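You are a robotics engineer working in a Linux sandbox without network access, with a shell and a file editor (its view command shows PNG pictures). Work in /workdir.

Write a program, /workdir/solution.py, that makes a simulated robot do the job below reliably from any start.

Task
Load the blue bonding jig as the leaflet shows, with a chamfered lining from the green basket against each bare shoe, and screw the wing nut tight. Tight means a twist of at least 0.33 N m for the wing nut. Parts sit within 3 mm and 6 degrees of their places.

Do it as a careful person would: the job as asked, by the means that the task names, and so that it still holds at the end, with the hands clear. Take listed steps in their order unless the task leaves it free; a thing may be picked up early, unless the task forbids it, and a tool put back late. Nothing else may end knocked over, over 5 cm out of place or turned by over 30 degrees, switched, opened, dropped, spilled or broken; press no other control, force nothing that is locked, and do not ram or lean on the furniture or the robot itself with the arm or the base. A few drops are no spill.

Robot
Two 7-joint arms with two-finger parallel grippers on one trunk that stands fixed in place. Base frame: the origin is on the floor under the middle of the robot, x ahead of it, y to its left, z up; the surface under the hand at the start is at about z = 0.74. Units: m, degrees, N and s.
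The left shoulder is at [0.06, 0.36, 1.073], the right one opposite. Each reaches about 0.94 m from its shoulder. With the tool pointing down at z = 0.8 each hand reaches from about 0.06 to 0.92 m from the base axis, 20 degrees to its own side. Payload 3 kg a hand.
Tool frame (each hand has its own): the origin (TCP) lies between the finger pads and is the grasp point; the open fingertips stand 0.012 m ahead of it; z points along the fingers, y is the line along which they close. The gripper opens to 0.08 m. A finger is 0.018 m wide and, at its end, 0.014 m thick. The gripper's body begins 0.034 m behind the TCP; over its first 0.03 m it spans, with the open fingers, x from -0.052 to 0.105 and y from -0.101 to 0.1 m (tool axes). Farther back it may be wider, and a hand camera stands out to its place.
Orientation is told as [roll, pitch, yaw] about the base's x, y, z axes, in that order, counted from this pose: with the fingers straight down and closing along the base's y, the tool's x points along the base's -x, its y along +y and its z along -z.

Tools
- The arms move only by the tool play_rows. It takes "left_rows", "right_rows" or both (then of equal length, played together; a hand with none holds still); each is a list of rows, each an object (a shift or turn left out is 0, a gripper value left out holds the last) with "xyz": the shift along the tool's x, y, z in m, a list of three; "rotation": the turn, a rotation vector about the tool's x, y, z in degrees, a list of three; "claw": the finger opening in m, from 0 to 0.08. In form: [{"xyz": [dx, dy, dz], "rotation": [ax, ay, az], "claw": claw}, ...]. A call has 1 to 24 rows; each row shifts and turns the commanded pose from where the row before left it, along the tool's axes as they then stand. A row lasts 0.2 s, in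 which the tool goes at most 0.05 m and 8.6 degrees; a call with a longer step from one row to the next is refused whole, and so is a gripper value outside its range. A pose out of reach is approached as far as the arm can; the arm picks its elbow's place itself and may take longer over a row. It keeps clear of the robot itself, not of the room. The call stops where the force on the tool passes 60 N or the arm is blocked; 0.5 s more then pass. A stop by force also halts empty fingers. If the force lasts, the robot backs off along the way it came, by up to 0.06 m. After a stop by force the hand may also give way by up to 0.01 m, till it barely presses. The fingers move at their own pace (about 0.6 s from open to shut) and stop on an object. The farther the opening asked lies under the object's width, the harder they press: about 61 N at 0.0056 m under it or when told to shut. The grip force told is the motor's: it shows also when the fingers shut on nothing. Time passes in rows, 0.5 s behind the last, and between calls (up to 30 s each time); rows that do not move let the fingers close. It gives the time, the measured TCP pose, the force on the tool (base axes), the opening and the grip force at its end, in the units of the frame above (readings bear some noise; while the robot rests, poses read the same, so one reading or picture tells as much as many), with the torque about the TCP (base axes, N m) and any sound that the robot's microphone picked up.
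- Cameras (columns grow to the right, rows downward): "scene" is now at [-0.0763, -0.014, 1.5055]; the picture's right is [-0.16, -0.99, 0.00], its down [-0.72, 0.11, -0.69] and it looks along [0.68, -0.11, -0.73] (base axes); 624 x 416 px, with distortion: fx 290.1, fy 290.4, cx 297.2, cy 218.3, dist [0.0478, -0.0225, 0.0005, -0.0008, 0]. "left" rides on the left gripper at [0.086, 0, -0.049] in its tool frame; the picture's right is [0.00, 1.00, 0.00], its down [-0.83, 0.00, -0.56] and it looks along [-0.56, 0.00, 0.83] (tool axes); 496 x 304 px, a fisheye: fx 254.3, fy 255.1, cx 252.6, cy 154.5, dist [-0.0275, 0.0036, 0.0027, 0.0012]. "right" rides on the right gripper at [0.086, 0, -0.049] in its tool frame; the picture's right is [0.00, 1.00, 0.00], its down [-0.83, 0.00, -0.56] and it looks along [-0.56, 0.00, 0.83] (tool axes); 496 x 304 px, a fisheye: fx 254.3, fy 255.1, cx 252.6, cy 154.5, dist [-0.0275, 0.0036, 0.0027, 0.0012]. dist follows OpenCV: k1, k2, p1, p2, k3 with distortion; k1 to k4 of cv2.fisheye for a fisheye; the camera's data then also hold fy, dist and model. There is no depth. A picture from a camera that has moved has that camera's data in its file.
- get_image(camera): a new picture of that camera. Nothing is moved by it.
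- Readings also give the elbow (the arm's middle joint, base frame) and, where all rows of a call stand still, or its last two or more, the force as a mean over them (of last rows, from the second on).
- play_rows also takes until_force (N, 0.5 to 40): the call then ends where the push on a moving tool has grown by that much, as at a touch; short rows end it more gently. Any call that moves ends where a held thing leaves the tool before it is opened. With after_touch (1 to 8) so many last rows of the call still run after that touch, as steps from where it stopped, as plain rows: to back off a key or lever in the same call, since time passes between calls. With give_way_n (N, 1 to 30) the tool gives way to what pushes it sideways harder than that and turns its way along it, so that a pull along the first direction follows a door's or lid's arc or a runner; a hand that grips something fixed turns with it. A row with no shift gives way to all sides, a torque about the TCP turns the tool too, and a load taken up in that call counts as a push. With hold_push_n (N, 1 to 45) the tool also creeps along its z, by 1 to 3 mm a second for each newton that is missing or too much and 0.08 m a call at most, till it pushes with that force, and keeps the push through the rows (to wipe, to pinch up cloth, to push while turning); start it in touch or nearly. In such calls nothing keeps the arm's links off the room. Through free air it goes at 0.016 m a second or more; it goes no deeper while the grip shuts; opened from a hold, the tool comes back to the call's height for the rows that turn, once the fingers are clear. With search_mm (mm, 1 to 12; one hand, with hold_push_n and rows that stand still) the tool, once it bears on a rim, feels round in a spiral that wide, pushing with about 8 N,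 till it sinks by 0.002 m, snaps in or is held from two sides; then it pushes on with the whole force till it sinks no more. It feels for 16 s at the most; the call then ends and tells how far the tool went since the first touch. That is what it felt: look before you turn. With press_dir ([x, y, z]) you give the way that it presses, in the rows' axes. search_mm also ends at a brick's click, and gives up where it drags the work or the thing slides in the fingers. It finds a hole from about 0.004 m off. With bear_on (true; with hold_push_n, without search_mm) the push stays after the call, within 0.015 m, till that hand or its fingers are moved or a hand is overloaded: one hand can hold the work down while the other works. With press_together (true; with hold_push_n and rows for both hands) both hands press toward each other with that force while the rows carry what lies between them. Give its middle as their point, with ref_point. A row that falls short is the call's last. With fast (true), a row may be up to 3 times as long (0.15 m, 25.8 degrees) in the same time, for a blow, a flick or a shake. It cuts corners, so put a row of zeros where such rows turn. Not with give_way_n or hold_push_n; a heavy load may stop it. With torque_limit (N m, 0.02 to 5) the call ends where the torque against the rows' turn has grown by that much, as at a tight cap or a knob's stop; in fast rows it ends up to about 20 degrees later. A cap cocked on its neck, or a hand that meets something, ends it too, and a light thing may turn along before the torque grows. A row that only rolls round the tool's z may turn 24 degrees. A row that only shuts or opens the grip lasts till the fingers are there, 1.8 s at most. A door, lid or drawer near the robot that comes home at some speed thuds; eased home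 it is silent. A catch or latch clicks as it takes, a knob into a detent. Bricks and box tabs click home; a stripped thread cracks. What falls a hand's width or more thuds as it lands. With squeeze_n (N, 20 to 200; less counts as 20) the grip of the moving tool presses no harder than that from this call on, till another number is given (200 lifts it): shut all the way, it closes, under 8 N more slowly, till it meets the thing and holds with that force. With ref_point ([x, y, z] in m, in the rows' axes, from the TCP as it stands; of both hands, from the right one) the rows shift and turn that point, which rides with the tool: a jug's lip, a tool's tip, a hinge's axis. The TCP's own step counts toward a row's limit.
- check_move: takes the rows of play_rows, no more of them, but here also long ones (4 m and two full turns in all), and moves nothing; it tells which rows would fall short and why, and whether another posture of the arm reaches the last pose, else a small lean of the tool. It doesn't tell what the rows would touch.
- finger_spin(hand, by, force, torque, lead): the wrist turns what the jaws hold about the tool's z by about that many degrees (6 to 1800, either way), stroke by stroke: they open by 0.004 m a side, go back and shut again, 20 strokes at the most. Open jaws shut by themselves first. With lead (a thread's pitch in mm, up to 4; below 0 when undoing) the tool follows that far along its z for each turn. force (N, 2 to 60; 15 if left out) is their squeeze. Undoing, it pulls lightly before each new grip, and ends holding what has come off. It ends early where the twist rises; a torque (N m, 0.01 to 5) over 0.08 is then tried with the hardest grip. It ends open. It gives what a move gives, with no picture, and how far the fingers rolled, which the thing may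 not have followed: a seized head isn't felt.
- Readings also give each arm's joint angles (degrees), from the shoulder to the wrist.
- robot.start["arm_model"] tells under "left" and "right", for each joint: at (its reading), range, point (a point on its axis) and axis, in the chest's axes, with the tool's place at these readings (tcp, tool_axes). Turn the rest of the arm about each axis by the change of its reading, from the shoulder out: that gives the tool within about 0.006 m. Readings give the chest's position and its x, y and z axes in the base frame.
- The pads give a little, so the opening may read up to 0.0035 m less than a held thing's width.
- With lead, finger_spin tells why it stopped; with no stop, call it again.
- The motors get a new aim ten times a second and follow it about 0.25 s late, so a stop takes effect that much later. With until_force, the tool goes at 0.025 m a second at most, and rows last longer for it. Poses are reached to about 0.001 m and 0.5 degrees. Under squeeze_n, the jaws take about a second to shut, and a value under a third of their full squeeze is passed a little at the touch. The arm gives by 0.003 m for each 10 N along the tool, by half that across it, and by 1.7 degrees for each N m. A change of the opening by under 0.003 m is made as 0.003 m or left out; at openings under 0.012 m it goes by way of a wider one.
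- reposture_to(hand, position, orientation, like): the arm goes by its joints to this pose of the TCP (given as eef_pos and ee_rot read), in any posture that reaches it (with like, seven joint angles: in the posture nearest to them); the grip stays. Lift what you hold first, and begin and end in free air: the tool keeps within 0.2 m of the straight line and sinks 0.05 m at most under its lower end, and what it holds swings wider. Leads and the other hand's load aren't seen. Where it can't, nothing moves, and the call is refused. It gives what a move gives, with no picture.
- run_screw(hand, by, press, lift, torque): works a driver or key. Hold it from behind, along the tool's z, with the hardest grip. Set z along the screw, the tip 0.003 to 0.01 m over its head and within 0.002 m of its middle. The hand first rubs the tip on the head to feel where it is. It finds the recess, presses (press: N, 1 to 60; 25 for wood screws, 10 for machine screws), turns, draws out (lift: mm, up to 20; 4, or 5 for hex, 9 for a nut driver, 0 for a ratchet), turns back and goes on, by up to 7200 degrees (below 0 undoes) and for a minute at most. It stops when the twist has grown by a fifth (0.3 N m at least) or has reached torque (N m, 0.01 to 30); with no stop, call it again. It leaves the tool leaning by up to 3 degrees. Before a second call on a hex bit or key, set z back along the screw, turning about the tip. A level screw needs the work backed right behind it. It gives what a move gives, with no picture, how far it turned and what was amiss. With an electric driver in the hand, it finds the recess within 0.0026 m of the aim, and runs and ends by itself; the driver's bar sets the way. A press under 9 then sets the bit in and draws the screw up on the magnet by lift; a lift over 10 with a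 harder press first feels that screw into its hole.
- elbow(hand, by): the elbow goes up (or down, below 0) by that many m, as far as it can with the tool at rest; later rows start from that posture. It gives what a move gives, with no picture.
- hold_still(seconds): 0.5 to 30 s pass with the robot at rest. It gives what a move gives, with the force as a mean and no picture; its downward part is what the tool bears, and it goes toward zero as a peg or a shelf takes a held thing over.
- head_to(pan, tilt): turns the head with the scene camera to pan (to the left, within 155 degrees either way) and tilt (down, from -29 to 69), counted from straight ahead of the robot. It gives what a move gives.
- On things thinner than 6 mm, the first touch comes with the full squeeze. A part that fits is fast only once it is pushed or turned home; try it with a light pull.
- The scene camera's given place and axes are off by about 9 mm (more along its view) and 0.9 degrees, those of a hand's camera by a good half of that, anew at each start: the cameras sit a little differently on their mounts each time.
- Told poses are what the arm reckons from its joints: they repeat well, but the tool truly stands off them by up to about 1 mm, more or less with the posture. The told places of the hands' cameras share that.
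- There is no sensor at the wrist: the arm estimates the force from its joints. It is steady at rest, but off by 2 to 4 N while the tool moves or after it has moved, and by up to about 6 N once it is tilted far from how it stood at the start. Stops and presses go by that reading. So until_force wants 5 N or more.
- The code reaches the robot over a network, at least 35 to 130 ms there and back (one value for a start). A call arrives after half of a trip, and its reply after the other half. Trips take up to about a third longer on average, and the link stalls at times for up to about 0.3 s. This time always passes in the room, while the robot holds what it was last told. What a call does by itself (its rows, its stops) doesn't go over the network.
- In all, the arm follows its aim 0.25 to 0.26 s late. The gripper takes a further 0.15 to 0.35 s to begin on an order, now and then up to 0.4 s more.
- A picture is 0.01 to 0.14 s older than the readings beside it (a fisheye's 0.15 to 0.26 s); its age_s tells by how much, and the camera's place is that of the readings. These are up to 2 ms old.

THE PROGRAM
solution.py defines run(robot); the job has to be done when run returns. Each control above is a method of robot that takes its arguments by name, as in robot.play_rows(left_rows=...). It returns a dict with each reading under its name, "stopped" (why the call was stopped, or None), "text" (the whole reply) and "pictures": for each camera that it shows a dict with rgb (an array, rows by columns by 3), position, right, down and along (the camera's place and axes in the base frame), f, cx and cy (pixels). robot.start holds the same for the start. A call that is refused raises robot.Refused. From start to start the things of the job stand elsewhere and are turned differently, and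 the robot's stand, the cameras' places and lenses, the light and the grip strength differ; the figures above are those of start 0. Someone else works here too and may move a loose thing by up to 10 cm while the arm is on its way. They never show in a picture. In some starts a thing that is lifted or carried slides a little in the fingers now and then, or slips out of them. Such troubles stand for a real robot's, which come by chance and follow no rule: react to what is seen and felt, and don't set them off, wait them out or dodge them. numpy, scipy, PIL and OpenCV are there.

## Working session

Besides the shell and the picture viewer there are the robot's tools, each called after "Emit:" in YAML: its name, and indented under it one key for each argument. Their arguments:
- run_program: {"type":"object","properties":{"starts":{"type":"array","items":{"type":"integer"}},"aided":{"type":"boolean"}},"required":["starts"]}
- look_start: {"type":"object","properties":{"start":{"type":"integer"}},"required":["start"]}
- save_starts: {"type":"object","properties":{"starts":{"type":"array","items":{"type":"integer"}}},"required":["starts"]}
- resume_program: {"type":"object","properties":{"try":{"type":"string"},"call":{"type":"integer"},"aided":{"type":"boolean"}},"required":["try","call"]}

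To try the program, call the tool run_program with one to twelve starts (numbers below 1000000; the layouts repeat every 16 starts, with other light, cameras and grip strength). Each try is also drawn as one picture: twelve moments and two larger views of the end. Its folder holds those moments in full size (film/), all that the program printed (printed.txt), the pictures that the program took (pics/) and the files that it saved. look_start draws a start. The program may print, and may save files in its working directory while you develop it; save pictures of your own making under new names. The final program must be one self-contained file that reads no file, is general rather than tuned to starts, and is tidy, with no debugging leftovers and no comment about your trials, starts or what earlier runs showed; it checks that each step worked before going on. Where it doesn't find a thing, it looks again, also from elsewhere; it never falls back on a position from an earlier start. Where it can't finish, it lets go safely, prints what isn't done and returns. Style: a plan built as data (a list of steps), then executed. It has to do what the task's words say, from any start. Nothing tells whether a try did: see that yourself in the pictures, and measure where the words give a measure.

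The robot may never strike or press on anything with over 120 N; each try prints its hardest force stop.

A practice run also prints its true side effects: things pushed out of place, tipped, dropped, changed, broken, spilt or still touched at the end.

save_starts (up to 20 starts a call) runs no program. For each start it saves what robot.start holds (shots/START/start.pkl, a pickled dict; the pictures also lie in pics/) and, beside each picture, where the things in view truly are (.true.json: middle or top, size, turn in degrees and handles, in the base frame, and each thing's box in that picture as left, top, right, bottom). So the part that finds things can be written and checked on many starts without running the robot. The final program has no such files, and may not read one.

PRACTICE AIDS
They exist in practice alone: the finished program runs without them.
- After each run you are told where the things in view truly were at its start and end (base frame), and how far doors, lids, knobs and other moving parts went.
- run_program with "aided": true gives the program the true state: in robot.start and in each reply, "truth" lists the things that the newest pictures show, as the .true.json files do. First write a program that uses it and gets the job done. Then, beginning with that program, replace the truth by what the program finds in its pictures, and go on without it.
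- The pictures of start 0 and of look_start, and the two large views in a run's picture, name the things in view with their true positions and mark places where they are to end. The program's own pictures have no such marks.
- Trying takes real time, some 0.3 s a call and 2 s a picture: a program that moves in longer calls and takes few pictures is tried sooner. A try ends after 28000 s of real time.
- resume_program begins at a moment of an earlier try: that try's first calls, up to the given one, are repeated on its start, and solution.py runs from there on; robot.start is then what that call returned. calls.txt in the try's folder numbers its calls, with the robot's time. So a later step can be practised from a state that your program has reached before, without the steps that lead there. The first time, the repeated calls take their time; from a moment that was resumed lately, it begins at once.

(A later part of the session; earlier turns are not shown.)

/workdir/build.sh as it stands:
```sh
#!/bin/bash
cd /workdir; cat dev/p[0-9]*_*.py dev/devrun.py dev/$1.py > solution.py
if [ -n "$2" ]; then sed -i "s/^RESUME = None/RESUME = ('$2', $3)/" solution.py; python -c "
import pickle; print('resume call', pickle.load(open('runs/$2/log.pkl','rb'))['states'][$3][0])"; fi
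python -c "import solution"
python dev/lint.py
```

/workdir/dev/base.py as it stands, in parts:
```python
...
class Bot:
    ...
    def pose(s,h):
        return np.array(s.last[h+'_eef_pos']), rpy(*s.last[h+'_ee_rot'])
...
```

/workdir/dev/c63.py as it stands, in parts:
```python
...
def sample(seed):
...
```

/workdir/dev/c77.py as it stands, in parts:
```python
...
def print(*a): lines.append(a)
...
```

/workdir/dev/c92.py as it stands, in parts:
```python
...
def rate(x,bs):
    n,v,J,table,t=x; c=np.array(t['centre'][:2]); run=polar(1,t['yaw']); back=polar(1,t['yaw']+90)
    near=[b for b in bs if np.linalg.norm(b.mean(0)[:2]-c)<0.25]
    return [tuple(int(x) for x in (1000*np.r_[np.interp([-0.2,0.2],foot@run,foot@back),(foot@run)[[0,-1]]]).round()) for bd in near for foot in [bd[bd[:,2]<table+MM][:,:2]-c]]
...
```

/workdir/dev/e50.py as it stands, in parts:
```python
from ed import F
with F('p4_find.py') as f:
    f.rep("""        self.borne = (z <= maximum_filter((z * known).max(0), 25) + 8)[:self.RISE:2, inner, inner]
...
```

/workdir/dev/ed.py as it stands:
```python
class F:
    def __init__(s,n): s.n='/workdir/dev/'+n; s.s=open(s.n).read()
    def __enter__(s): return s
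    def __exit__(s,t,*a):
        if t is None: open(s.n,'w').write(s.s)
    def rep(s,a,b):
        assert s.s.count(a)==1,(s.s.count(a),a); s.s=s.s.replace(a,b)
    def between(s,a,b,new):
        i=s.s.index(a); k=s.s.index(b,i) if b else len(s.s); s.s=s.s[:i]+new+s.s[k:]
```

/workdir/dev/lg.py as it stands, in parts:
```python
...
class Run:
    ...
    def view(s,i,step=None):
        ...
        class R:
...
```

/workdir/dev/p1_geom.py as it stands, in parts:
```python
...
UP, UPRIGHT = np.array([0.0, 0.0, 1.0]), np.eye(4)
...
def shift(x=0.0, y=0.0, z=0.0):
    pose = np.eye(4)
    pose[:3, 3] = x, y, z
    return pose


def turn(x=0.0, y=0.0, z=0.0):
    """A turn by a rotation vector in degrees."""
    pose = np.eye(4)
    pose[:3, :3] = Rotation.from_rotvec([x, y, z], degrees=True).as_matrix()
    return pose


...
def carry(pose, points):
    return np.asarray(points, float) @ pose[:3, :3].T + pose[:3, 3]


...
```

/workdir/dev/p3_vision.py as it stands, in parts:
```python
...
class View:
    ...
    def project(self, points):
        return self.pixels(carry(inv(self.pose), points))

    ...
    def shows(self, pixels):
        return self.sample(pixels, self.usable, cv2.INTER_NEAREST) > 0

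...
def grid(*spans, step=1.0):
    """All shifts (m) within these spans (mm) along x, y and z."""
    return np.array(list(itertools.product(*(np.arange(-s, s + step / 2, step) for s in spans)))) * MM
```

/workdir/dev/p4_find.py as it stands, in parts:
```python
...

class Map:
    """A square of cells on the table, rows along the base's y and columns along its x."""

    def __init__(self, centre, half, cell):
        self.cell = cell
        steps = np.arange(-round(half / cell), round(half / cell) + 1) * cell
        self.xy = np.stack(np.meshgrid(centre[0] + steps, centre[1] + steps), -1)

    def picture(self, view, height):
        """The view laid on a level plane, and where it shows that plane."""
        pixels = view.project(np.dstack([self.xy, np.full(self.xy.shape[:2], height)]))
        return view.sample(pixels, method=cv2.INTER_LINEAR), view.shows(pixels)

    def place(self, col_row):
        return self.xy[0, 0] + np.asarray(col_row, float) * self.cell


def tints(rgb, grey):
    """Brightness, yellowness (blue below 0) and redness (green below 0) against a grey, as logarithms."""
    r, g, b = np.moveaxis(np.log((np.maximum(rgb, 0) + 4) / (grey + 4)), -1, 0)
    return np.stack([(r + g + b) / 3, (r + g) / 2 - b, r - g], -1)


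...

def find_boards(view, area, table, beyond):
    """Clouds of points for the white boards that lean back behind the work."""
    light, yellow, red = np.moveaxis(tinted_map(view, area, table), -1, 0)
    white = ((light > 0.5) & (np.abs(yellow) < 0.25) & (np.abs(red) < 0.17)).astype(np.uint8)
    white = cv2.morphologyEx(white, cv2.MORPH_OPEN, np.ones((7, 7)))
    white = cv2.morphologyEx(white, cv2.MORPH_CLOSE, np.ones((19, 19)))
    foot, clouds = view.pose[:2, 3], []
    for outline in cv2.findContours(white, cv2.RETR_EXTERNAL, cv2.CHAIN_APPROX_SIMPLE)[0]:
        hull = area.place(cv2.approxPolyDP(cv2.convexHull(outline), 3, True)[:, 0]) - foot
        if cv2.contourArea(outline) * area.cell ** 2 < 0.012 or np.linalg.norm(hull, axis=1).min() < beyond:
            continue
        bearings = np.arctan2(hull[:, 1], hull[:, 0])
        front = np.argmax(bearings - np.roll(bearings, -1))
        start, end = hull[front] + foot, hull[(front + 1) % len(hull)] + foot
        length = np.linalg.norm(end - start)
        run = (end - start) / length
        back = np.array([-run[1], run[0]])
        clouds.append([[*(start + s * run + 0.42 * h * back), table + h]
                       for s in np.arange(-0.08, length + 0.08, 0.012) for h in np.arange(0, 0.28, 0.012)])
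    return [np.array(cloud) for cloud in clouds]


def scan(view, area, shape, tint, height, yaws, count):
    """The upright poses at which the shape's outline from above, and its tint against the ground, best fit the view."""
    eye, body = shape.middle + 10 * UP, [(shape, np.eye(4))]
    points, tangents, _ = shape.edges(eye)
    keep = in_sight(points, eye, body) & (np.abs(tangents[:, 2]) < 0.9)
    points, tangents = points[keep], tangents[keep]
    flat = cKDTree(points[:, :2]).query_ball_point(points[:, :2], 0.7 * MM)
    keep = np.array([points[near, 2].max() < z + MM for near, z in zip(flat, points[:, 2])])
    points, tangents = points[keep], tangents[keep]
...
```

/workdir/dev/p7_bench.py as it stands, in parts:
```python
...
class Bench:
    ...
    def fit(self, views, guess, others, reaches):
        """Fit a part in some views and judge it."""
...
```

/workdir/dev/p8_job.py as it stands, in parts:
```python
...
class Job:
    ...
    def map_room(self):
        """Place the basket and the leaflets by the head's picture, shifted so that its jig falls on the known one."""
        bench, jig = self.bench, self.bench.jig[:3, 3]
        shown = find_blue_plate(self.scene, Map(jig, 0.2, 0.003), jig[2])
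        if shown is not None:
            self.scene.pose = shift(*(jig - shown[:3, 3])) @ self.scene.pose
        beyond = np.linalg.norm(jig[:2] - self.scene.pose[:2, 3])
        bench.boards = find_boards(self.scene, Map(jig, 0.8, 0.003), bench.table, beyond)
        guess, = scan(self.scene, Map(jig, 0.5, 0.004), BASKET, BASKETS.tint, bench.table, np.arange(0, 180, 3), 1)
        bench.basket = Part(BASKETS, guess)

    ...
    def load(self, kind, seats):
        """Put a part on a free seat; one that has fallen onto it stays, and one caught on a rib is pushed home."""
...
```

```bash
cd /workdir; sed -n 341,700p dev/p8_job.py; cat dev/p9_run.py; cat dev/c92.py
```

```text
        """Give a thing the easiest push, counting what its shift costs afterward; returns whether a hand could."""
        clouds = [(points, margin / 2) for points, margin in self.bench.clouds(without=thing, margin=1.5)]
        stroke = cache(lambda push, angles: self.stroke(thing, push, tool_pose((0, 0, 0), *angles), clouds))

        @cache
        def best_angles(push):
            options = [(0.1 * (abs(pitch) + abs(roll)), (yaw, pitch, roll))
                       for yaw in np.degrees(np.arctan2(push.by[1], push.by[0])) + np.arange(0, 360, 15)
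                       for pitch in (0, 10, -10, 22, -22, 32) for roll in (0, 10, -10, 20, -20, 23, -23, 26, -26)]
            return cheapest(options, lambda angles: stroke(push, angles)[0])

        def effort(push):
            cost = best_angles(push)[0] + 30 * sum(map(push.is_like, self.pushes))
            return cost + outlook(*push.by) if np.isfinite(cost) else cost

        if push := cheapest([(push.cost, push) for push in pushes], effort)[1]:
            self.make_stroke(thing, push, *stroke(push, best_angles(push)[1])[1])
        return push is not None

    def make_stroke(self, thing, push, hand, poses, openings):
        print("DBG shove", thing.kind.name, hand.side, push.drags, push.by / MM, openings[[0, -1]], as_six(poses[0])[:3], yaw_and_tilt(poses[0]))
        self.pushes.append(push)
        self.use(hand)
        self.travel(hand, raised(poses[0], 25), opening=openings[0])
        if hand.lower(25) < 1:
            if push.drags:
                slowly = np.repeat(range(len(poses)), [9] + [2] * (len(poses) - 1))
                hand.play([poses[i] for i in slowly], openings[slowly], hold_push_n=TOUCH,
                          press_dir=(-poses[0][2, :3]).tolist())
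                hand.aim = hand.pose
            else:
                hand.play([hand.aim @ inv(poses[0]) @ pose for pose in poses], until_force=TOUCH)
            print("DBG shoved", (hand.pose - poses[-1])[:3, 3] / MM, hand.force, hand.opening)
            thing.pose = shift(*push.by) @ thing.pose
        hand.move(raised(hand.aim, HOVER), stride=NEAR_STRIDE)
        hand.grip(OPEN)

    def make_room(self, part, seats):
        """For a part that no hand can take, shift the basket, or else push the part toward where a hand can."""
        bench = self.bench

        @cache
        def outlook(*by):
            pushed = lambda count: replace(part, pose=shift(*np.multiply(count, by)) @ part.pose)
            return 20 * next((count for count in (1, 2) if self.way_for([pushed(count)], seats)), 3) - 20

        bench.lose(part)
        if self.shove(bench.basket, bench.basket_ways(part)):
            bench.loose = [other for other in bench.loose if not bench.in_basket(other.middle, RIM_OUTSIDE)]
            self.find_basket()
        else:
            self.shove(bench.astray, bench.ways_out(part), outlook)

    # ------------------------------------------------------------ taking and putting

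    def approach(self, kind, seats):
        """Bring a hand over a part that is still where it was seen; returns its way and if that leads to the jig."""
        for _ in range(5):
            parts = self.find(kind)
            if not (found := self.way_for(parts, seats)):
                self.make_room(parts[0], seats)
                raise Trouble(f"no hand can bring the {kind.name} to its seat")
            way, direct = found
            self.way, hand, grip, part = way, way.hand, way.grip, way.part
            self.use(hand)
            before = part.pose
            self.travel(hand, raised(way.grasp, HOVER), opening=grip.opening)
            if self.bench.look_again(hand.look(), part):
                way.grasp, moved = part.pose @ inv(before) @ way.grasp, max(misfit(kind, part.pose, before))
                if moved < 1 or (moved < 15 and np.isfinite(self.grasp_cost(hand, grip, part, way.grasp))):
                    return way, direct
        raise Trouble(f"the {kind.name} is not where it was seen")

    def pick(self, way):
        """Take a part; from here on its place counts as unknown, till it is seen again."""
        hand, grip, part, name = way.hand, way.grip, way.part, way.part.kind.name
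        hold = inv(part.pose) @ way.grasp
        top = (part.cloud[:, 2].max() - lowest(way.grasp, hand_boxes(grip.opening))) / MM
        hand.move(raised(way.grasp, top + 5), stride=15)
        self.bench.lose(part)
        if not self.bench.look_closely(hand.look(), part):
            raise Trouble(f"the {name} has moved")
        hand.trim(raised(part.pose @ hold, top + 3))
        left = hand.lower((hand.pose[2, 3] - (part.pose @ hold)[2, 3]) / MM)
        print("DBG grasp off", as_six(inv(part.pose @ hold) @ hand.pose), left)
        if left > 1.5:
            raise Trouble(f"the fingers met something at the {name}")
        hand.grip(grip.width - 8, HARD if grip in part.kind.grips else part.kind.squeeze)
        print("DBG width", hand.opening)
        if not grip.holds(hand.opening):
            raise Trouble(f"the grip missed the {name}")
        self.holding = True
        hand.move(raised(hand.aim, 22), stride=5)
        self.check_hold(way)

    def check_hold(self, way):
        """Feel whether the part is still in the fingers; if not, it lies on the way since it was last felt."""
        part, now = self.bench.astray, way.hand.pose @ way.held
        if not way.grip.holds(way.hand.opening):
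            part.pose, self.holding = shift(*(now - part.pose)[:3, 3] / 2) @ part.pose, False
            raise Trouble(f"the {part.kind.name} slipped from the fingers")
        part.pose = now

    def carry_to(self, way, height):
        load = carry(way.held, way.part.kind.shape.points)
        self.travel(way.hand, raised(way.seat @ inv(way.held), height), load)
        self.check_hold(way)

    def see_hold(self, way):
        """Measure how the part sits in the fingers; returns the view and whether the part shows in it."""
        view = way.hand.look()
        held = self.bench.held_in(view, way.part.kind, way.grip)
        way.held = way.held if held is None else held
        return view, held is not None

    def line_up(self, way, aside):
        """Measure the held part against the jig and bring it just over its seat; returns the tool's seated pose."""
        hand, kind = way.hand, way.part.kind
        for _ in range(3):
            view, seen = self.see_hold(way)
            if not seen:
                raise Trouble(f"the {kind.name} is not seen in the fingers")
            jig = self.bench.jig_in(view, [(kind.shape, view.tool @ way.held)])
            goal = level(jig) @ inv(self.bench.jig) @ way.seat @ inv(way.held) @ shift(*aside)
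            off = as_six(inv(goal) @ raised(hand.pose, (goal[2, 3] - hand.pose[2, 3]) / MM))
            print("DBG line up", as_six(inv(self.bench.jig) @ jig), off)
            if np.linalg.norm(off[:3]) < 4 and np.linalg.norm(off[3:]) < 4:
                break
            hand.move(raised(goal, kind.entry + 8), stride=NEAR_STRIDE)
        hand.trim(raised(goal, kind.entry + 3))
        self.check_hold(way)
        return goal

    def feel_in(self, way):
        """Lower a held part onto its seat, again a little aside if it catches; returns the tool's seated pose."""
        hand, kind = way.hand, way.part.kind
        for aside in FEELERS[:, ::-1] if kind is LININGS else FEELERS:
            goal = self.line_up(way, aside)
            above = lambda: (hand.pose[2, 3] - goal[2, 3]) / MM
            end = THREAD_LENGTH - 3 if kind is NUTS else self.release(way.grip, way.part, goal)[1] + 0.3
            hand.lower(above() - end, until=TOUCH if kind is NUTS else FIRM_TOUCH)
            print("DBG lowered", end, above(), hand.force)
            if above() < (THREAD_LENGTH + 2.2 if kind is NUTS else max(kind.fall, end + 1.2) + 0.8):
                return goal
            hand.move(raised(goal, kind.entry + 8), stride=5)
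        raise Trouble(f"the {kind.name} does not go onto its seat")

    def let_go(self, hand, grip):
        hand.grip(grip.loose)
        self.holding = False
        hand.move(raised(hand.aim, 15), stride=5, opening=grip.loose)
        hand.move(raised(hand.aim, HOVER - 15), opening=OPEN)

    def set_aside(self, way):
        """Set the part down on the table, to take it anew."""
        hand = way.hand
        self.carry_to(way, 30)
        self.see_hold(way)
        goal = way.seat @ inv(way.held)
        hand.move(raised(goal, 28), stride=NEAR_STRIDE)
        hand.lower(28 - self.release(way.grip, way.part, goal)[1])
        self.bench.tilted += [way.seat] if lean(way.seat) > 1 else []
        self.let_go(hand, way.grip)

    def fetch(self, kind, seats):
        """Take a part with a grip that brings it to a free seat; on the way it may be set down and taken anew."""
        for _ in range(4):
            way, direct = self.approach(kind, self.bench.free_seats(kind, seats))
            self.pick(way)
            if direct:
                self.carry_to(way, kind.entry + 9)
                return way
            self.set_aside(way)
        raise Trouble(f"no grip brings the {kind.name} to its seat")

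    def confirm(self, hand, kind, seat):
        """Check, from more sides if in doubt, that a part sits on its seat; one seen off it counts as loose again."""
        bench, target, views = self.bench, carry(seat, kind.shape.middle), []
        facing, side = yaw_of(hand.aim) - hand.bearing(target), -np.copysign(80, hand.twist(hand.aim))
        for turned in (0, side, -side):
            if turned:
                pose = self.viewpoint(hand, target, 0.16, facing + turned, 5)[1]
                if pose is None:
                    continue
                self.travel(hand, pose, opening=OPEN)
            views.append(hand.look())
            part, (distance, angle) = bench.seated_in(views, kind, seat)
            print("DBG seated", kind.name, round(part.quality, 2), as_six(inv(seat) @ part.pose), distance, angle)
            seated = part.quality > 0.45 and distance < 3.5 and angle < 4.2
            if seated and (turned or not kind.perches):
                break
        if not seated:
            if part.quality > 0.6:
                bench.add(part)
            raise Trouble(f"the {kind.name} is not on its seat")
        bench.placed.append(Part(kind, seat, part.quality))
        bench.astray, bench.tilted = None, []

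    def load(self, kind, seats):
        """Put a part on a free seat; one that has fallen onto it stays, and one caught on a rib is pushed home."""
        for part, seat in itertools.product(self.find(kind), self.bench.free_seats(kind, seats)):
            off = max(misfit(kind, part.pose, seat))
            if off < 3.5 or (kind.perches and off < 14 and 3 < lean(part.pose) < 10
                             and self.shove(part, self.bench.ways_home(part))):
                self.bench.lose(part)
                self.confirm(self.active, kind, seat)
                return
        way = self.fetch(kind, seats)
        self.feel_in(way)
        self.let_go(way.hand, way.grip)
        self.confirm(way.hand, kind, way.seat)

    # ------------------------------------------------------------ the wing nut

    def start_thread(self, kind, seats):
        """Set the nut on the stud, unless it has fallen onto it, and give it its first turn under a light push."""
        for part in self.find(kind):
            if self.bench.from_stud(part.pose[:3, 3]) < 3 * MM and lean(part.pose) < 5:
                self.bench.lose(part)
                self.confirm(self.active, kind, level(part.pose))
                return
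        way = self.fetch(kind, seats)
        hand = way.hand
        seated = self.feel_in(way)[2, 3]
        stud, start, stroke = (hand.pose @ way.held)[:3, 3], raised(hand.aim, -1.5), hand.twist(hand.aim) + 90
        hand.play([about(stud, turn(z=-angle)) @ raised(start, -PITCH * angle / 360)
                   for angle in np.linspace(0, stroke, int(stroke / SWING) + 2)], torque_limit=JAMMED)
        print("DBG nut started", (hand.pose[2, 3] - seated) / MM, hand.force, hand.moment)
        nut = shift(*way.seat[:3, 3]) @ shift(z=hand.pose[2, 3] - seated) @ turn(z=heading(hand.pose @ way.held))
        self.let_go(hand, way.grip)
        self.confirm(hand, kind, nut)

    def tighten(self):
        """Turn the nut, half a turn a stroke, till the twist has risen twice at the same place."""
        hand, bench, nut = self.active, self.bench, self.bench.placed[-1]
        seat, wide = bench.jig @ shift(z=NUT_SEAT * MM), BY_THE_WINGS.opening
        tools = [nut.pose @ turn(z=angle) @ BY_THE_HUB.pose for angle in (0, 180)]
        tool = min(tools, key=lambda pose: abs(hand.twist(pose) - 40))
        self.travel(hand, raised(tool, 24), opening=wide)
        if hand.lower((hand.pose[2, 3] - tool[2, 3]) / MM) > 2:
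            raise Trouble("the fingers met something at the wing nut")
        hand.trim(tool)
        height, stops = (nut.pose[2, 3] - seat[2, 3]) / MM, 0
        while stops < 2:
            if height < -4.5:
                raise Trouble("the wing nut does not come tight")
            hand.grip(0)
            if not BY_THE_HUB.holds(hand.opening):
                raise Trouble("the grip missed the wing nut")
            before = hand.twist(hand.pose)
            stopped = hand.roll(60 if stops else before + 90, 2.6 if stops else 23 if height > 4 else SWING,
                                PITCH * (height > 0), torque_limit=TIGHT)
            stroke = before - hand.twist(hand.pose)
            print("DBG stroke", round(height, 1), round(stroke), hand.force, hand.moment, round(hand.opening, 1))
            if stopped and "torque" not in stopped:
                raise Trouble(f"the turn was held up: {stopped}")
            height -= PITCH * stroke / 360
            stops = 0 if not stopped else stops + 1 if stroke < 15 else 1
            nut.pose = about(seat[:3, 3], turn(z=-stroke)) @ raised(nut.pose, -PITCH * stroke / 360)
            if stops < 2 and hand.twist(hand.pose) < -45:
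                hand.grip(wide)
                hand.roll(-180)
        self.let_go(hand, BY_THE_WINGS)
        bench.placed.remove(nut)
        part, (distance, _) = bench.seated_in([hand.look()], NUTS, seat)
        bench.placed.append(part)
        print("DBG tight", round(part.quality, 2), as_six(inv(seat) @ part.pose), distance)
        if height > 3 and (part.quality < 0.45 or distance > 3):
            raise Hopeless("the wing nut jams before it is down")

    # ------------------------------------------------------------ carrying out the plan

    def recover(self):
        """After a trouble: set down what the hand still holds, and bring the hand into free air."""
        hand, way, holding = self.active, self.way, self.holding
        self.way, self.holding = None, False
        self.failures += [way] if way else []
        if hand is None:
            return
        if holding:
            self.bench.astray.pose = hand.pose @ way.held
        hand.move(raised(hand.aim, 10 if holding else 0), stride=5)
        if holding and way.grip.holds(hand.opening):
            self.unwind(hand)
            seats = (self.best_seat(hand, way.grip, way.part, places, hand.twist(hand.aim))[1]
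                     for places in self.bench.free_places(way.part))
            way.seat = next((seat for seat in seats if seat is not None), way.part.pose)
            self.set_aside(way)
        else:
            hand.grip(way.grip.opening if way else hand.opening + 14)
            hand.move(at_least(raised(hand.aim, 5), self.bench.table + 0.11), stride=NEAR_STRIDE)

    def carry_out(self, action, *arguments):
        """Do one step of the plan, with new attempts after troubles; returns whether it is done."""
        troubled = False
        for _ in range(ATTEMPTS):
            try:
                if troubled:
                    self.recover()
                getattr(self, action)(*arguments)
                self.way = None
                return True
            except self.troubles as trouble:
                print(f"Trouble: {trouble}.")
                troubled = True
                if isinstance(trouble, Hopeless):
                    break
        return False

    def withdraw(self):
        """Let go of everything and put the arm aside."""
        for _ in range(3):
            try:
                self.recover()
                if self.active:
                    self.unwind(self.active)
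                    self.travel(self.active, self.active.park, opening=OPEN)
                return
            except self.troubles as trouble:
                print(f"Trouble: {trouble}.")


def run(robot):
    job, steps = Job(robot), list(PLAN)
    while steps and job.carry_out(*steps[0][1:]):
        print(f"Done: {steps.pop(0)[0]}.")
    job.withdraw()
    for words, *_ in steps:
        print(f"Not done: {words}.")
from fv import *
B=[]
for n,p,jig,table,truth in pickle.load(open('boards.pkl','rb')):
    p['rgb']=cv2.imdecode(p['rgb'],-1); v=View(p); J=jig[:3,3]
    shown=find_blue_plate(v,Map(J,0.2,0.003),J[2])
    if shown is not None: v.pose=shift(*(J-shown[:3,3]))@v.pose
    t=min(truth,key=lambda t:np.linalg.norm(t['centre'][:2]-J[:2]),default=None)
    if t and np.linalg.norm(t['centre'][:2]-J[:2])>0.45: t=None
    B.append((n,v,J,table,t))
def boards(x): n,v,J,table,t=x; return find_boards(v,Map(J,0.8,0.003),table,np.linalg.norm(J[:2]-v.pose[:2,3]))
def rate(x,bs):
    n,v,J,table,t=x; c=np.array(t['centre'][:2]); run=polar(1,t['yaw']); back=polar(1,t['yaw']+90)
    near=[b for b in bs if np.linalg.norm(b.mean(0)[:2]-c)<0.25]
    return [tuple(int(x) for x in (1000*np.r_[np.interp([-0.2,0.2],foot@run,foot@back),(foot@run)[[0,-1]]]).round()) for bd in near for foot in [bd[bd[:,2]<table+MM][:,:2]-c]]
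def pic(x,bs):
    n,v,J,table,t=x; im=v.rgb.astype(np.uint8)[:,:,::-1].copy()
    for b in bs:
        e=b[(b[:,2]<table+MM)|(b[:,2]>b[:,2].max()-MM)]
        for q in v.project(e): cv2.circle(im,tuple(q.astype(int)),1,(0,0,255),-1)
    c=v.project(J[None])[0]; im=cv2.getRectSubPix(im,(380,230),(c[0]+50,c[1]-80)); cv2.putText(im,str(n),(4,18),0,0.6,(0,255,255),2); return im
if __name__=='__main__':
    ims=[]
    for x in sorted(B,key=lambda x:x[0]%16):
        bs=boards(x)
        if x[4]:
            r=rate(x,bs); bad=len(r)!=1 or r[0][2]>-215 or r[0][3]<215 or max(abs(r[0][0]+90),abs(r[0][1]+90))>16
            if bad: print(x[0],r); ims.append(pic(x,bs))
    print(sum(bool(x[4]) for x in B),len(ims))
    if ims: sheet([cv2.resize(i,None,fx=1.2,fy=1.2) for i in ims[:12]],'/workdir/v/a.png')
```

```bash
cd /workdir/dev; export OMP_NUM_THREADS=1 OPENBLAS_NUM_THREADS=1; cat fv.py | head -30; python c92.py
```

```text
from lg import *
np.set_printoptions(precision=2,suppress=True,linewidth=170)
def fviews(run,job,lo,hi):
    out=[]
    for f in sorted(glob.glob(f'/workdir/runs/{run}/pics/*.png')):
        n,side=f.split('/')[-1][:-4].split('_'); n=int(n)
        if lo<=n<=hi and side!='scene':
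            h=[h for h in job.hands if h.side==side][0]
            v=View(load(f),h.mount); v.tool=v.told@inv(h.camera); v.i=n; v.side=side
            v.fingers=[(FINGER,v.tool@turn(z=s)@shift(y=0.04)) for s in (0,180)]
            v.spot=carry(v.pose,(0,0,0.22)); out.append(v)
    return out
def triples(views,table):
    out=[]
    for v in views:
        if abs(v.spot[2]-table)>0.006: continue
        if out and np.linalg.norm(out[-1][0].spot-v.spot)<0.01 and len(out[-1])<3: out[-1].append(v)
        else: out.append([v])
    return [t for t in out if len(t)>1]
32 [(-97, -110, -254, 285)]
81 [(-100, -88, -137, 294)]
65 [(-111, -95, -176, 292)]
49 [(-79, -94, -257, 66)]
33 [(-84, -79, -114, 137), (165, -83, -171, 248)]
17 []
114 [(-96, -90, -138, 282)]
66 [(-83, -73, -300, 276)]
83 [(-71, -93, -141, 290)]
67 [(-53, -75, -281, 138), (130, -94, -311, 212)]
51 [(-100, -102, -181, 299)]
35 [(-85, -89, -157, 287)]
3 [(-88, -84, -202, 290)]
19 [(-100, -84, -197, 282)]
118 [(-102, -104, -207, 273)]
86 [(-104, -96, -202, 278)]
22 [(-90, -97, -197, 283)]
87 [(-78, -66, -103, 149), (192, -89, -181, 244)]
72 [(-87, -85, -82, 134), (149, -92, -207, 246)]
55 19
```

View /workdir/v/a.png

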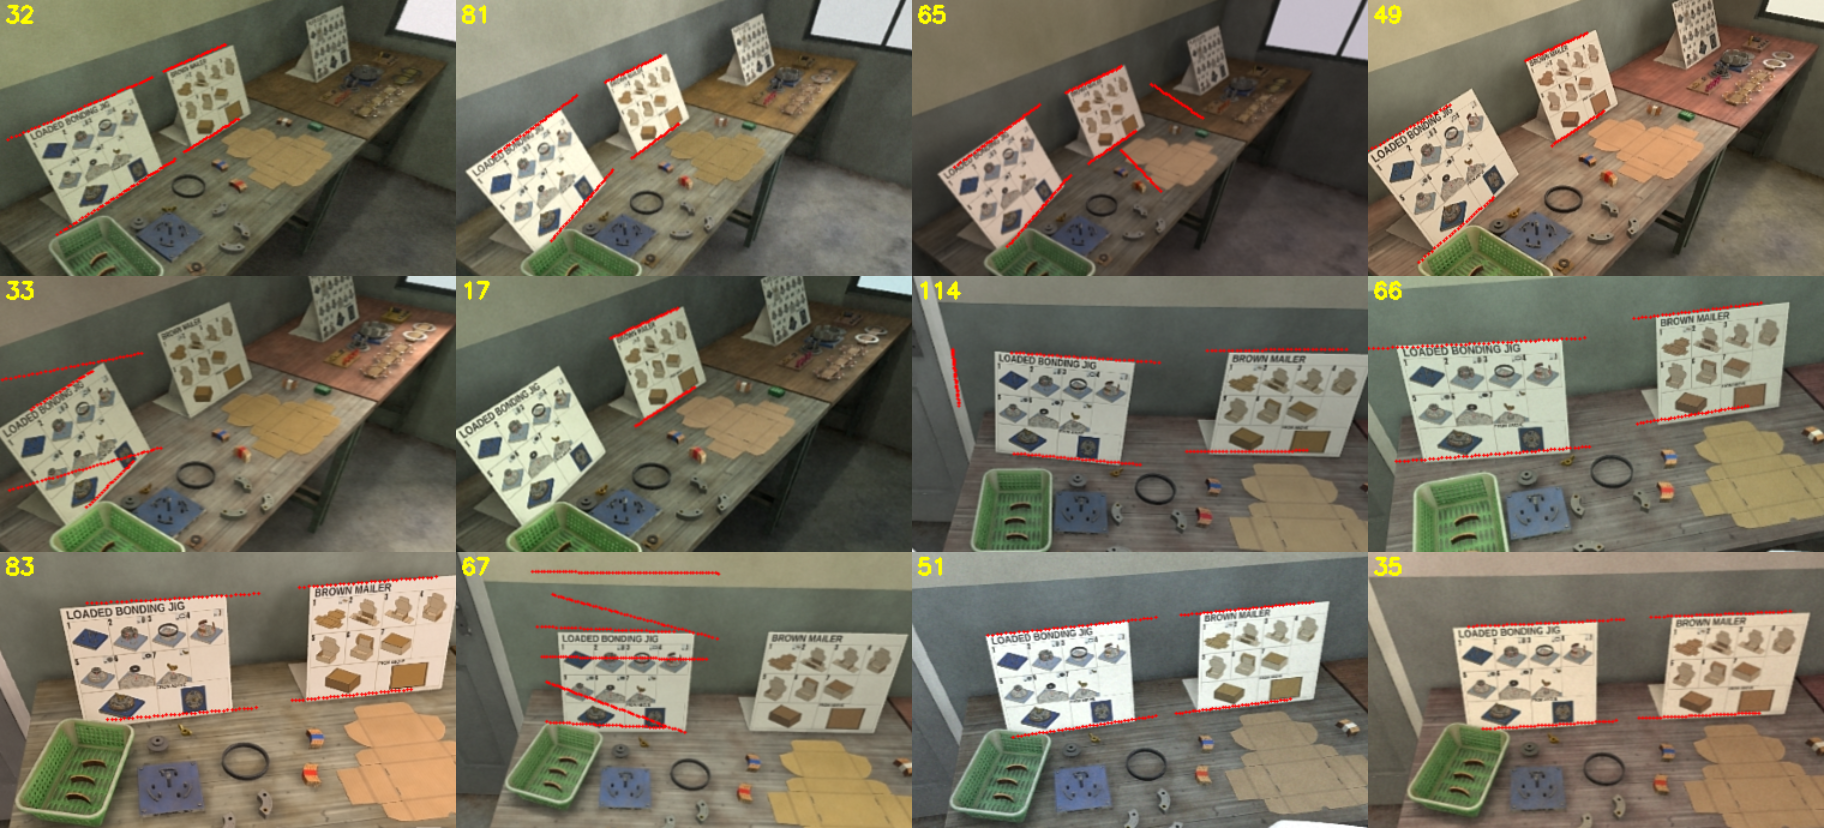

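```bash
cd /workdir/dev; export OMP_NUM_THREADS=1 OPENBLAS_NUM_THREADS=1; python - <<'E'
import pickle,numpy as np
np.set_printoptions(precision=3,suppress=True)
for n,p,jig,table,truth in sorted(pickle.load(open('boards.pkl','rb')),key=lambda x:x[0]%16)[::4]:
    print(n, round(table,3),[(t.get('name'),np.round(t['centre'],3),t.get('size'),round(t['yaw'])) for t in truth])
E
sed -n 1,75p p3_vision.py; grep -n "def grid" -A6 p1_geom.py
```

```text
112 0.739 [('leaflet', array([0.934, 0.132, 0.873]), [0.42, 0.193, 0.265], -46), ('leaflet', array([0.934, 0.132, 0.873]), [0.42, 0.193, 0.265], -46), ('leaflet', array([0.934, 0.132, 0.873]), [0.42, 0.193, 0.265], -46)]
81 0.743 [('leaflet', array([0.862, 0.307, 0.876]), [0.42, 0.193, 0.265], -27), ('leaflet', array([0.862, 0.307, 0.876]), [0.42, 0.193, 0.265], -27), ('leaflet', array([0.862, 0.307, 0.876]), [0.42, 0.193, 0.265], -27)]
17 0.743 [('leaflet', array([0.862, 0.307, 0.876]), [0.42, 0.193, 0.265], -27), ('leaflet', array([0.862, 0.307, 0.876]), [0.42, 0.193, 0.265], -27), ('leaflet', array([0.862, 0.307, 0.876]), [0.42, 0.193, 0.265], -27)]
50 0.738 [('leaflet', array([0.84 , 0.146, 0.871]), [0.42, 0.193, 0.265], -91), ('leaflet', array([0.84 , 0.146, 0.871]), [0.42, 0.193, 0.265], -91), ('leaflet', array([0.84 , 0.146, 0.871]), [0.42, 0.193, 0.265], -91)]
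83 0.74 [('leaflet', array([0.851, 0.004, 0.873]), [0.42, 0.193, 0.265], -87), ('leaflet', array([0.851, 0.004, 0.873]), [0.42, 0.193, 0.265], -87), ('leaflet', array([0.851, 0.004, 0.873]), [0.42, 0.193, 0.265], -87)]
3 0.741 [('leaflet', array([0.851, 0.004, 0.873]), [0.42, 0.193, 0.265], -87), ('leaflet', array([0.851, 0.004, 0.873]), [0.42, 0.193, 0.265], -87), ('leaflet', array([0.851, 0.004, 0.873]), [0.42, 0.193, 0.265], -87)]
52 0.747 [('leaflet', array([0.828, 0.109, 0.88 ]), [0.42, 0.193, 0.265], -79), ('leaflet', array([0.828, 0.109, 0.88 ]), [0.42, 0.193, 0.265], -79), ('leaflet', array([0.828, 0.109, 0.88 ]), [0.42, 0.193, 0.265], -79)]
101 0.745 []
5 0.745 []
86 0.733 [('leaflet', array([0.89 , 0.274, 0.866]), [0.42, 0.193, 0.265], -51), ('leaflet', array([0.89 , 0.274, 0.866]), [0.42, 0.193, 0.265], -51), ('leaflet', array([0.89 , 0.274, 0.866]), [0.42, 0.193, 0.265], -51)]
22 0.734 [('leaflet', array([0.89 , 0.274, 0.866]), [0.42, 0.193, 0.265], -51), ('leaflet', array([0.89 , 0.274, 0.866]), [0.42, 0.193, 0.265], -51), ('leaflet', array([0.89 , 0.274, 0.866]), [0.42, 0.193, 0.265], -51)]
55 0.732 [('leaflet', array([0.918, 0.208, 0.865]), [0.42, 0.193, 0.265], -40), ('leaflet', array([0.918, 0.208, 0.865]), [0.42, 0.193, 0.265], -40), ('leaflet', array([0.918, 0.208, 0.865]), [0.42, 0.193, 0.265], -40)]
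104 0.744 [('leaflet', array([0.8  , 0.264, 0.876]), [0.42, 0.193, 0.265], -38), ('leaflet', array([0.8  , 0.264, 0.876]), [0.42, 0.193, 0.265], -38), ('leaflet', array([0.8  , 0.264, 0.876]), [0.42, 0.193, 0.265], -38)]
40 0.743 [('leaflet', array([0.8  , 0.264, 0.876]), [0.42, 0.193, 0.265], -38), ('leaflet', array([0.8  , 0.264, 0.876]), [0.42, 0.193, 0.265], -38), ('leaflet', array([0.8  , 0.264, 0.876]), [0.42, 0.193, 0.265], -38)]
73 0.738 []
25 0.737 []
58 0.747 []
91 0.731 []
27 0.731 []
44 0.74 []
77 0.746 []
29 0.747 []
30 0.742 [('leaflet', array([0.811, 0.084, 0.874]), [0.42, 0.193, 0.265], -94), ('leaflet', array([0.811, 0.084, 0.874]), [0.42, 0.193, 0.265], -94), ('leaflet', array([0.811, 0.084, 0.874]), [0.42, 0.193, 0.265], -94)]
31 0.741 [('leaflet', array([0.822, 0.319, 0.874]), [0.42, 0.193, 0.265], -41), ('leaflet', array([0.822, 0.319, 0.874]), [0.42, 0.193, 0.265], -41), ('leaflet', array([0.822, 0.319, 0.874]), [0.42, 0.193, 0.265], -41)]


# ---------------------------------------------------------------- pictures

class View:
    """A picture with its camera; mount corrects the camera's told pose."""

    def __init__(self, picture, mount=np.eye(4)):
        self.rgb = np.asarray(picture["rgb"], np.float32)
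        axes = np.array([picture[k] for k in ("right", "down", "along")], float).T
        self.told = shift(*picture["position"])
        self.told[:3, :3] = Rotation.from_matrix(axes).as_matrix()
        self.pose = self.told @ mount
        self.focal = np.array([picture["f"], picture.get("fy", picture["f"])], float)
        self.centre = np.array([picture["cx"], picture["cy"]], float)
        self.dist = np.array(picture.get("dist", np.zeros(5)), float)
        self.fisheye = picture.get("model") == "fisheye"
        self.usable = np.ones(self.rgb.shape[:2], np.uint8)
        self.usable[:3] = self.usable[-3:] = self.usable[:, :3] = self.usable[:, -3:] = 0
        if self.fisheye:
            rows, cols = np.indices(self.usable.shape)
            self.usable[np.hypot(cols - self.centre[0], rows - self.centre[1]) > 0.95 * self.focal[0]] = 0
        self.fingers, self.fields = [], {}

    def pixels(self, points):
        """Where points given in the camera's frame show in the picture."""
        x, y, z = np.moveaxis(points, -1, 0)
        if self.fisheye:
            off = np.hypot(x, y) + 1e-12
            angle = np.arctan2(off, z)
            scale = angle * np.polyval([*self.dist[3::-1], 1], angle ** 2) / off
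            flat = np.stack([x * scale, y * scale], -1)
        else:
            k1, k2, p1, p2, k3 = self.dist
            x, y = x / np.maximum(z, 1e-6), y / np.maximum(z, 1e-6)
            r2 = np.minimum(x * x + y * y, 2.0)
            scale = np.polyval([k3, k2, k1, 1], r2)
            flat = np.stack([x * scale + 2 * p1 * x * y + p2 * (r2 + 2 * x * x),
                             y * scale + 2 * p2 * x * y + p1 * (r2 + 2 * y * y)], -1)
        return np.clip(flat * self.focal + self.centre, -9999, 9999)

    def project(self, points):
        return self.pixels(carry(inv(self.pose), points))

    def sample(self, pixels, image=None, method=cv2.INTER_CUBIC):
        image = self.rgb if image is None else image
        grid = pixels.astype(np.float32).reshape(len(pixels), -1, 2)
        return cv2.remap(image, grid, None, method).reshape(pixels.shape[:-1] + image.shape[2:])

    def shows(self, pixels):
        return self.sample(pixels, self.usable, cv2.INTER_NEAREST) > 0

    def edges(self, blur):
        if blur not in self.fields:
            self.fields[blur] = edge_field(self.rgb, blur) * self.usable[..., None]
        return self.fields[blur]

    def neutral(self):
        """The colour that grey has in this picture, going by the black and white of the fingers."""
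        pixels = self.project(np.vstack([carry(pose, shape.cloud) for shape, pose in self.fingers]))
        seen = self.sample(pixels[self.shows(pixels)])
        seen = np.maximum(seen[seen.max(1) < 240], 0) + 4
        return 100 * np.median(seen / seen.mean(1)[:, None], 0)

    def shows_well(self, point):
        """Whether a point is near and in the middle part of the picture, clear of the fingers."""
        across, down = self.project(point[None])[0] - self.centre
        return abs(across) < 170 and -115 < down < 55 and np.linalg.norm(point - self.pose[:3, 3]) < 0.35


SIGHT_STEPS = np.r_[np.arange(0.6, 8, 0.6), np.arange(8, 110, 1.5)] * MM


def in_sight(points, eye, bodies):
    """Which points no body (shape, pose) hides from the eye."""
```

```bash
cd /workdir/dev; export OMP_NUM_THREADS=1 OPENBLAS_NUM_THREADS=1; grep -n "def grid" -A6 p*.py; python - <<'E'
from ed import F
with F('p4_find.py') as f:
    f.between('def find_boards(', 'def scan(', '''def find_boards(view, area, table):
    """Clouds of points for the leaflets: white boards that stand on the table, leaning back from the robot."""
    image, shown = area.picture(view, table)
    light, yellow, red = np.moveaxis(tints(view.rgb, np.median(image[shown], 0)), -1, 0)
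    white = np.clip(2.5 * (light - np.abs(yellow) - np.abs(red) - 0.1), 0, 1).astype(np.float32)
    face = lambda along, up: np.stack(np.broadcast_arrays(BOARD_SLOPE * up, along, up), -1).reshape(-1, 3)

    def border(wider):
        half, ends = BOARD_WIDTH / 2 + wider, np.array([-wider, BOARD_HEIGHT + wider])
        return np.vstack([face(np.linspace(-half, half, 16), ends[:, None]),
                          face(np.array([[-half], [half]]), np.linspace(*ends, 10))])

    def fits(feet, yaws, wider):
        for yaw in yaws:
            inner, outer = (view.project(feet[:, None] + carry(turn(z=yaw), border(by))) for by in (-wider, wider))
            step = view.sample(inner, white) - view.sample(outer, white)
            yield from zip(np.mean(step * view.shows(inner) * view.shows(outer), 1), feet, itertools.repeat(yaw))

    feet = np.insert(area.xy[shown], 2, table, axis=1)
    feet = feet[view.sample(view.project(feet + 0.03 * UP), white) > 0.2]
    clouds, score = [], lambda fit: fit[0]
    rough = [fit for fit in fits(feet, range(-90, 91, 6), 0.016) if score(fit) > 0.25]
    while rough:
        _, foot, yaw = max(rough, key=score)
        best, foot, yaw = max(fits(foot + grid(20, 20, 0, step=4), yaw + np.arange(-6, 7), 0.006), key=score)
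        rough = [fit for fit in rough if np.linalg.norm(fit[1] - foot) > 0.9 * BOARD_WIDTH]
        print("DBG board", round(best, 2), foot, yaw)
        if best > 0.3:
            cloud = face(np.linspace(-0.56, 0.56, 40) * BOARD_WIDTH, np.linspace(0, BOARD_HEIGHT, 23)[:, None])
            clouds.append(carry(shift(*foot) @ turn(z=yaw), cloud))
    return clouds


''')
    f.rep('''class Map:''','''BOARD_WIDTH, BOARD_HEIGHT, BOARD_SLOPE = 0.42, 0.265, 0.42


class Map:''')
E
sed -n 1,12p p4_find.py; grep -n "def scan" -B4 p4_find.py
cat > c93.py <<'E'
from c92 import *
import time,io,contextlib,sys
def boards(x): n,v,J,table,t=x; return find_boards(v,Map(J,0.8,0.014),table)
ims=[];R=[]
for x in sorted(B,key=lambda x:x[0]%16):
    t0=time.time(); o=io.StringIO()
    with contextlib.redirect_stdout(o): bs=boards(x)
    sc=[l.split()[2] for l in o.getvalue().splitlines()]
    r=rate(x,bs) if x[4] else None
    print(x[0],x[0]%16,sc,r,round(time.time()-t0,1)); R.append((x[0],bs))
pickle.dump(R,open('/tmp/R.pkl','wb'))
E
grep -n "p\[0-9\]\|solution" lg.py | head
```

```text
p3_vision.py:212:def grid(*spans, step=1.0):
p3_vision.py-213-    """All shifts (m) within these spans (mm) along x, y and z."""
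p3_vision.py-214-    return np.array(list(itertools.product(*(np.arange(-s, s + step / 2, step) for s in spans)))) * MM


# ---------------------------------------------------------------- finding things

BOARD_WIDTH, BOARD_HEIGHT, BOARD_SLOPE = 0.42, 0.265, 0.42


class Map:
    """A square of cells on the table, rows along the base's y and columns along its x."""

    def __init__(self, centre, half, cell):
        self.cell = cell
94-            clouds.append(carry(shift(*foot) @ turn(z=yaw), cloud))
95-    return clouds
96-
97-
98:def scan(view, area, shape, tint, height, yaws, count):
```

```bash
cd /workdir/dev; export OMP_NUM_THREADS=1 OPENBLAS_NUM_THREADS=1; head -12 lg.py; head -12 base.py; python - <<'E'
from ed import F
with F('p8_job.py') as f:
    f.rep('''        beyond = np.linalg.norm(jig[:2] - self.scene.pose[:2, 3])
        bench.boards = find_boards(self.scene, Map(jig, 0.8, 0.003), bench.table, beyond)
''','''        bench.boards = find_boards(self.scene, Map(jig, 0.8, 0.014), bench.table)
''')
E
cd ..; ./build.sh t3; cd dev; python c93.py
```

```text
from dv import *
exec(open('/workdir/dev/devrun.py').read()); del print
class Fake:
    Refused=KeyError
    def __init__(s,start): s.start=start
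class Run:
    def __init__(s,name):
        s.name=name
        d=pickle.load(open(glob.glob(f'/workdir/runs/{name}/log.pkl')[0],'rb')); s.log,s.states=d['log'],d['states']
        s.start=unstrip(s.log[0][2])
    def job(s,step=None):
        j=Job(Fake(s.start)); load_state(j,s.states[max(s.states) if step is None else step][1]); return j
import numpy as np, cv2, pickle
from scipy.spatial.transform import Rotation as Rot
R0 = np.diag([-1.0, 1.0, -1.0])
def rpy(r,p,y): return Rot.from_euler('xyz',[r,p,y],degrees=True).as_matrix()@R0
class Bot:
    def __init__(s, robot):
        s.r=robot; s.last=robot.start; s.n=0
    def pose(s,h):
        return np.array(s.last[h+'_eef_pos']), rpy(*s.last[h+'_ee_rot'])
    def call(s,name,**k):
        r=getattr(s.r,name)(**k); s.last={**s.last,**r}; return r
    def rows(s,h,p1,R1,step=0.045,turn=8.0,claw=None):
unused {'WING'}
112 0 ['0.66', '0.64', '0.35', '0.39'] [(-95, -95, 240, -231)] 0.7
64 0 ['0.64', '0.53', '0.4', '0.34'] [(-109, -109, 230, -241)] 0.7
48 0 ['0.58', '0.54', '0.35', '0.38'] [(-105, -105, 229, -242)] 0.7
32 0 ['0.54', '0.46', '0.3', '0.37'] [(-135, -135, 231, -238), (42, 486, -145, 8)] 0.7
81 1 ['0.53', '0.59', '0.24'] [(-103, -103, 228, -242)] 0.6
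65 1 ['0.5', '0.5', '0.3'] [(-105, -105, 218, -253)] 0.7
49 1 ['0.53', '0.61'] [(-102, -102, 229, -241)] 0.6
33 1 ['0.43', '0.24'] [(-100, -100, 222, -249)] 0.7
17 1 ['0.52', '0.59', '0.27'] [(-106, -106, 221, -249)] 0.6
114 2 ['0.63', '0.52', '0.41', '0.2', '0.23'] [(-94, -94, 238, -233)] 0.9
82 2 ['0.82', '0.62', '0.26', '0.22', '0.31'] [(-93, -93, 235, -235)] 0.9
66 2 ['0.72', '0.67', '0.32', '0.36', '0.25'] [(-92, -92, 240, -231)] 0.7
50 2 ['0.83', '0.7', '0.32', '0.23', '0.2', '0.23', '0.22'] [(-100, -100, 237, -233)] 0.8
2 2 ['0.72', '0.57', '0.33', '0.29', '0.24'] [(-88, -88, 241, -229)] 0.8
34 2 ['0.67', '0.55', '0.33', '0.23'] [(-90, -90, 242, -229)] 0.8
18 2 ['0.77', '0.62', '0.27'] [(-80, -80, 239, -230)] 0.8
83 3 ['0.66', '0.59', '0.25'] [(-104, -104, 244, -226)] 0.7
67 3 ['0.61', '0.37', '0.34', '0.28', '0.25'] [(-99, -99, 236, -234)] 0.8
51 3 ['0.65', '0.58', '0.38', '0.28', '0.22'] [(-78, -78, 251, -219)] 0.9
35 3 ['0.65', '0.61', '0.29', '0.27', '0.2'] [(-99, -99, 240, -231)] 0.8
3 3 ['0.78', '0.68', '0.36', '0.23', '0.23'] [(-103, -103, 238, -232)] 0.8
19 3 ['0.69', '0.64', '0.37', '0.24', '0.26'] [(-112, -112, 240, -229)] 0.9
84 4 ['0.82', '0.68', '0.31', '0.14'] [(-99, -99, 243, -228)] 0.7
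68 4 ['0.79', '0.54', '0.29', '0.3', '0.24'] [(-103, -103, 240, -230)] 0.8
52 4 ['0.73', '0.53', '0.31', '0.36', '0.32', '0.23'] [(-99, -99, 221, -249)] 0.9
36 4 ['0.75', '0.55', '0.3', '0.17'] [(-90, -90, 240, -230)] 0.7
4 4 ['0.79', '0.62', '0.28', '0.24'] [(-94, -94, 248, -223)] 0.9
20 4 ['0.55', '0.55', '0.3', '0.29'] [(-110, -110, 238, -232)] 0.8
101 5 ['0.8', '0.7', '0.43', '0.22', '0.25', '0.19'] None 0.8
85 5 ['0.82', '0.65', '0.25', '0.19', '0.28', '0.24'] None 0.9
69 5 ['0.85', '0.73', '0.3', '0.22', '0.27'] None 0.7
53 5 ['0.65', '0.57', '0.33', '0.27', '0.24', '0.22'] None 0.8
5 5 ['0.83', '0.66', '0.29', '0.29', '0.24', '0.19', '0.2'] None 0.8
37 5 ['0.51', '0.56', '0.21', '0.26', '0.26'] None 0.8
21 5 ['0.72', '0.53', '0.3', '0.26', '0.23', '0.22'] None 0.9
118 6 ['0.57', '0.42', '0.35'] [(-138, -138, 236, -232)] 0.6
86 6 ['0.65', '0.47', '0.34', '0.3', '0.35'] [(-125, -125, 236, -233)] 0.8
70 6 ['0.76', '0.54', '0.39'] [(-89, -89, 237, -233)] 0.7
54 6 ['0.67', '0.57', '0.23', '0.33'] [(-120, -120, 235, -234)] 0.7
38 6 ['0.67', '0.55', '0.38'] [(-129, -129, 235, -234)] 0.6
22 6 ['0.67', '0.52', '0.38'] [(-109, -109, 240, -230)] 0.6
119 7 ['0.62', '0.43', '0.29', '0.26', '0.36'] [(-104, -104, 232, -238)] 0.7
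87 7 ['0.67', '0.58', '0.36', '0.25'] [(-93, -93, 231, -239)] 0.6
71 7 ['0.58', '0.39', '0.33', '0.36'] [(-110, -110, 231, -239)] 0.8
55 7 ['0.7', '0.55', '0.37'] [(-99, -99, 232, -238), (45, 487, -157, 4)] 0.6
39 7 ['0.67', '0.53', '0.29', '0.38'] [(-99, -99, 229, -242)] 0.7
23 7 ['0.58', '0.5', '0.3', '0.36'] [(-113, -113, 226, -244), (26, 468, -158, 3)] 0.6
7 7 ['0.66', '0.42', '0.36', '0.33', '0.15'] [(-81, -81, 228, -242)] 0.7
104 8 ['0.65', '0.57', '0.29', '0.22', '0.34'] [(-118, -118, 224, -246)] 0.7
88 8 ['0.67', '0.58', '0.32', '0.29'] [(-109, -109, 233, -237)] 0.7
72 8 ['0.61', '0.44', '0.22', '0.36', '0.19'] [(-101, -101, 230, -240)] 0.7
56 8 ['0.63', '0.6', '0.23', '0.33'] [(-103, -103, 228, -243)] 0.6
40 8 ['0.61', '0.62'] [(-96, -96, 231, -240)] 0.7
24 8 ['0.57', '0.52', '0.25', '0.42', '0.23'] [(-128, -128, 238, -231), (16, 466, -165, -28)] 0.7
105 9 ['0.49', '0.34'] None 0.7
89 9 ['0.8', '0.52', '0.29', '0.23', '0.21'] None 1.1
73 9 ['0.73', '0.42', '0.2', '0.2'] None 0.8
57 9 ['0.65', '0.41', '0.22', '0.23'] None 0.8
41 9 ['0.61', '0.47', '0.25', '0.2'] None 1.0
9 9 ['0.72', '0.44', '0.2'] None 0.8
25 9 ['0.51', '0.59', '0.27', '0.17', '0.18'] None 1.0
106 10 ['0.69', '0.48', '0.25', '0.33'] None 0.7
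90 10 ['0.75', '0.57', '0.39', '0.32', '0.26'] None 0.9
74 10 ['0.7', '0.59', '0.26'] None 0.6
58 10 ['0.6', '0.48'] None 0.6
42 10 ['0.69', '0.53', '0.29', '0.26', '0.35'] None 0.8
26 10 ['0.6', '0.52', '0.26', '0.26', '0.33'] None 0.7
107 11 ['0.68', '0.5', '0.31', '0.29'] None 0.7
91 11 ['0.6', '0.39', '0.31', '0.17'] None 0.6
75 11 ['0.54', '0.73', '0.29', '0.26'] None 0.8
59 11 ['0.53', '0.45', '0.32', '0.21'] None 0.7
43 11 ['0.6', '0.58', '0.26', '0.24'] None 0.6
27 11 ['0.72', '0.62', '0.27'] None 0.7
108 12 ['0.65', '0.61', '0.34', '0.27', '0.37'] None 0.8
76 12 ['0.68', '0.51', '0.4', '0.29', '0.35', '0.2', '0.21'] None 0.8
60 12 ['0.73', '0.6', '0.32', '0.37'] None 0.7
44 12 ['0.58', '0.48', '0.37'] None 0.7
12 12 ['0.65', '0.61', '0.32', '0.43'] None 0.7
28 12 ['0.54', '0.57', '0.33', '0.2'] None 0.7
109 13 ['0.62', '0.56', '0.23', '0.38', '0.18'] None 0.6
77 13 ['0.72', '0.58', '0.32', '0.37', '0.25'] None 0.7
61 13 ['0.57', '0.37', '0.36', '0.33', '0.2', '0.16'] None 0.8
45 13 ['0.67', '0.56', '0.32', '0.27', '0.33', '0.22'] None 0.8
13 13 ['0.71', '0.6', '0.36', '0.36', '0.23'] None 0.7
29 13 ['0.72', '0.61', '0.28', '0.35', '0.23'] None 0.7
110 14 ['0.7', '0.81', '0.28', '0.27', '0.23'] [(-104, -104, 241, -230)] 0.8
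62 14 ['0.57', '0.67', '0.32', '0.23', '0.21'] [(-104, -104, 241, -230)] 0.7
46 14 ['0.75', '0.64', '0.31', '0.29'] [(-91, -91, 243, -227)] 0.7
30 14 ['0.72', '0.69', '0.31', '0.22'] [(-85, -85, 237, -233)] 0.8
111 15 ['0.7', '0.64', '0.41'] [(-95, -95, 233, -237)] 0.8
63 15 ['0.73', '0.58', '0.33', '0.37'] [(-83, -83, 226, -244)] 0.7
47 15 ['0.72', '0.62', '0.29', '0.38'] [(-97, -97, 230, -241)] 0.7
31 15 ['0.69', '0.52', '0.36'] [(-90, -90, 229, -241)] 0.6
```

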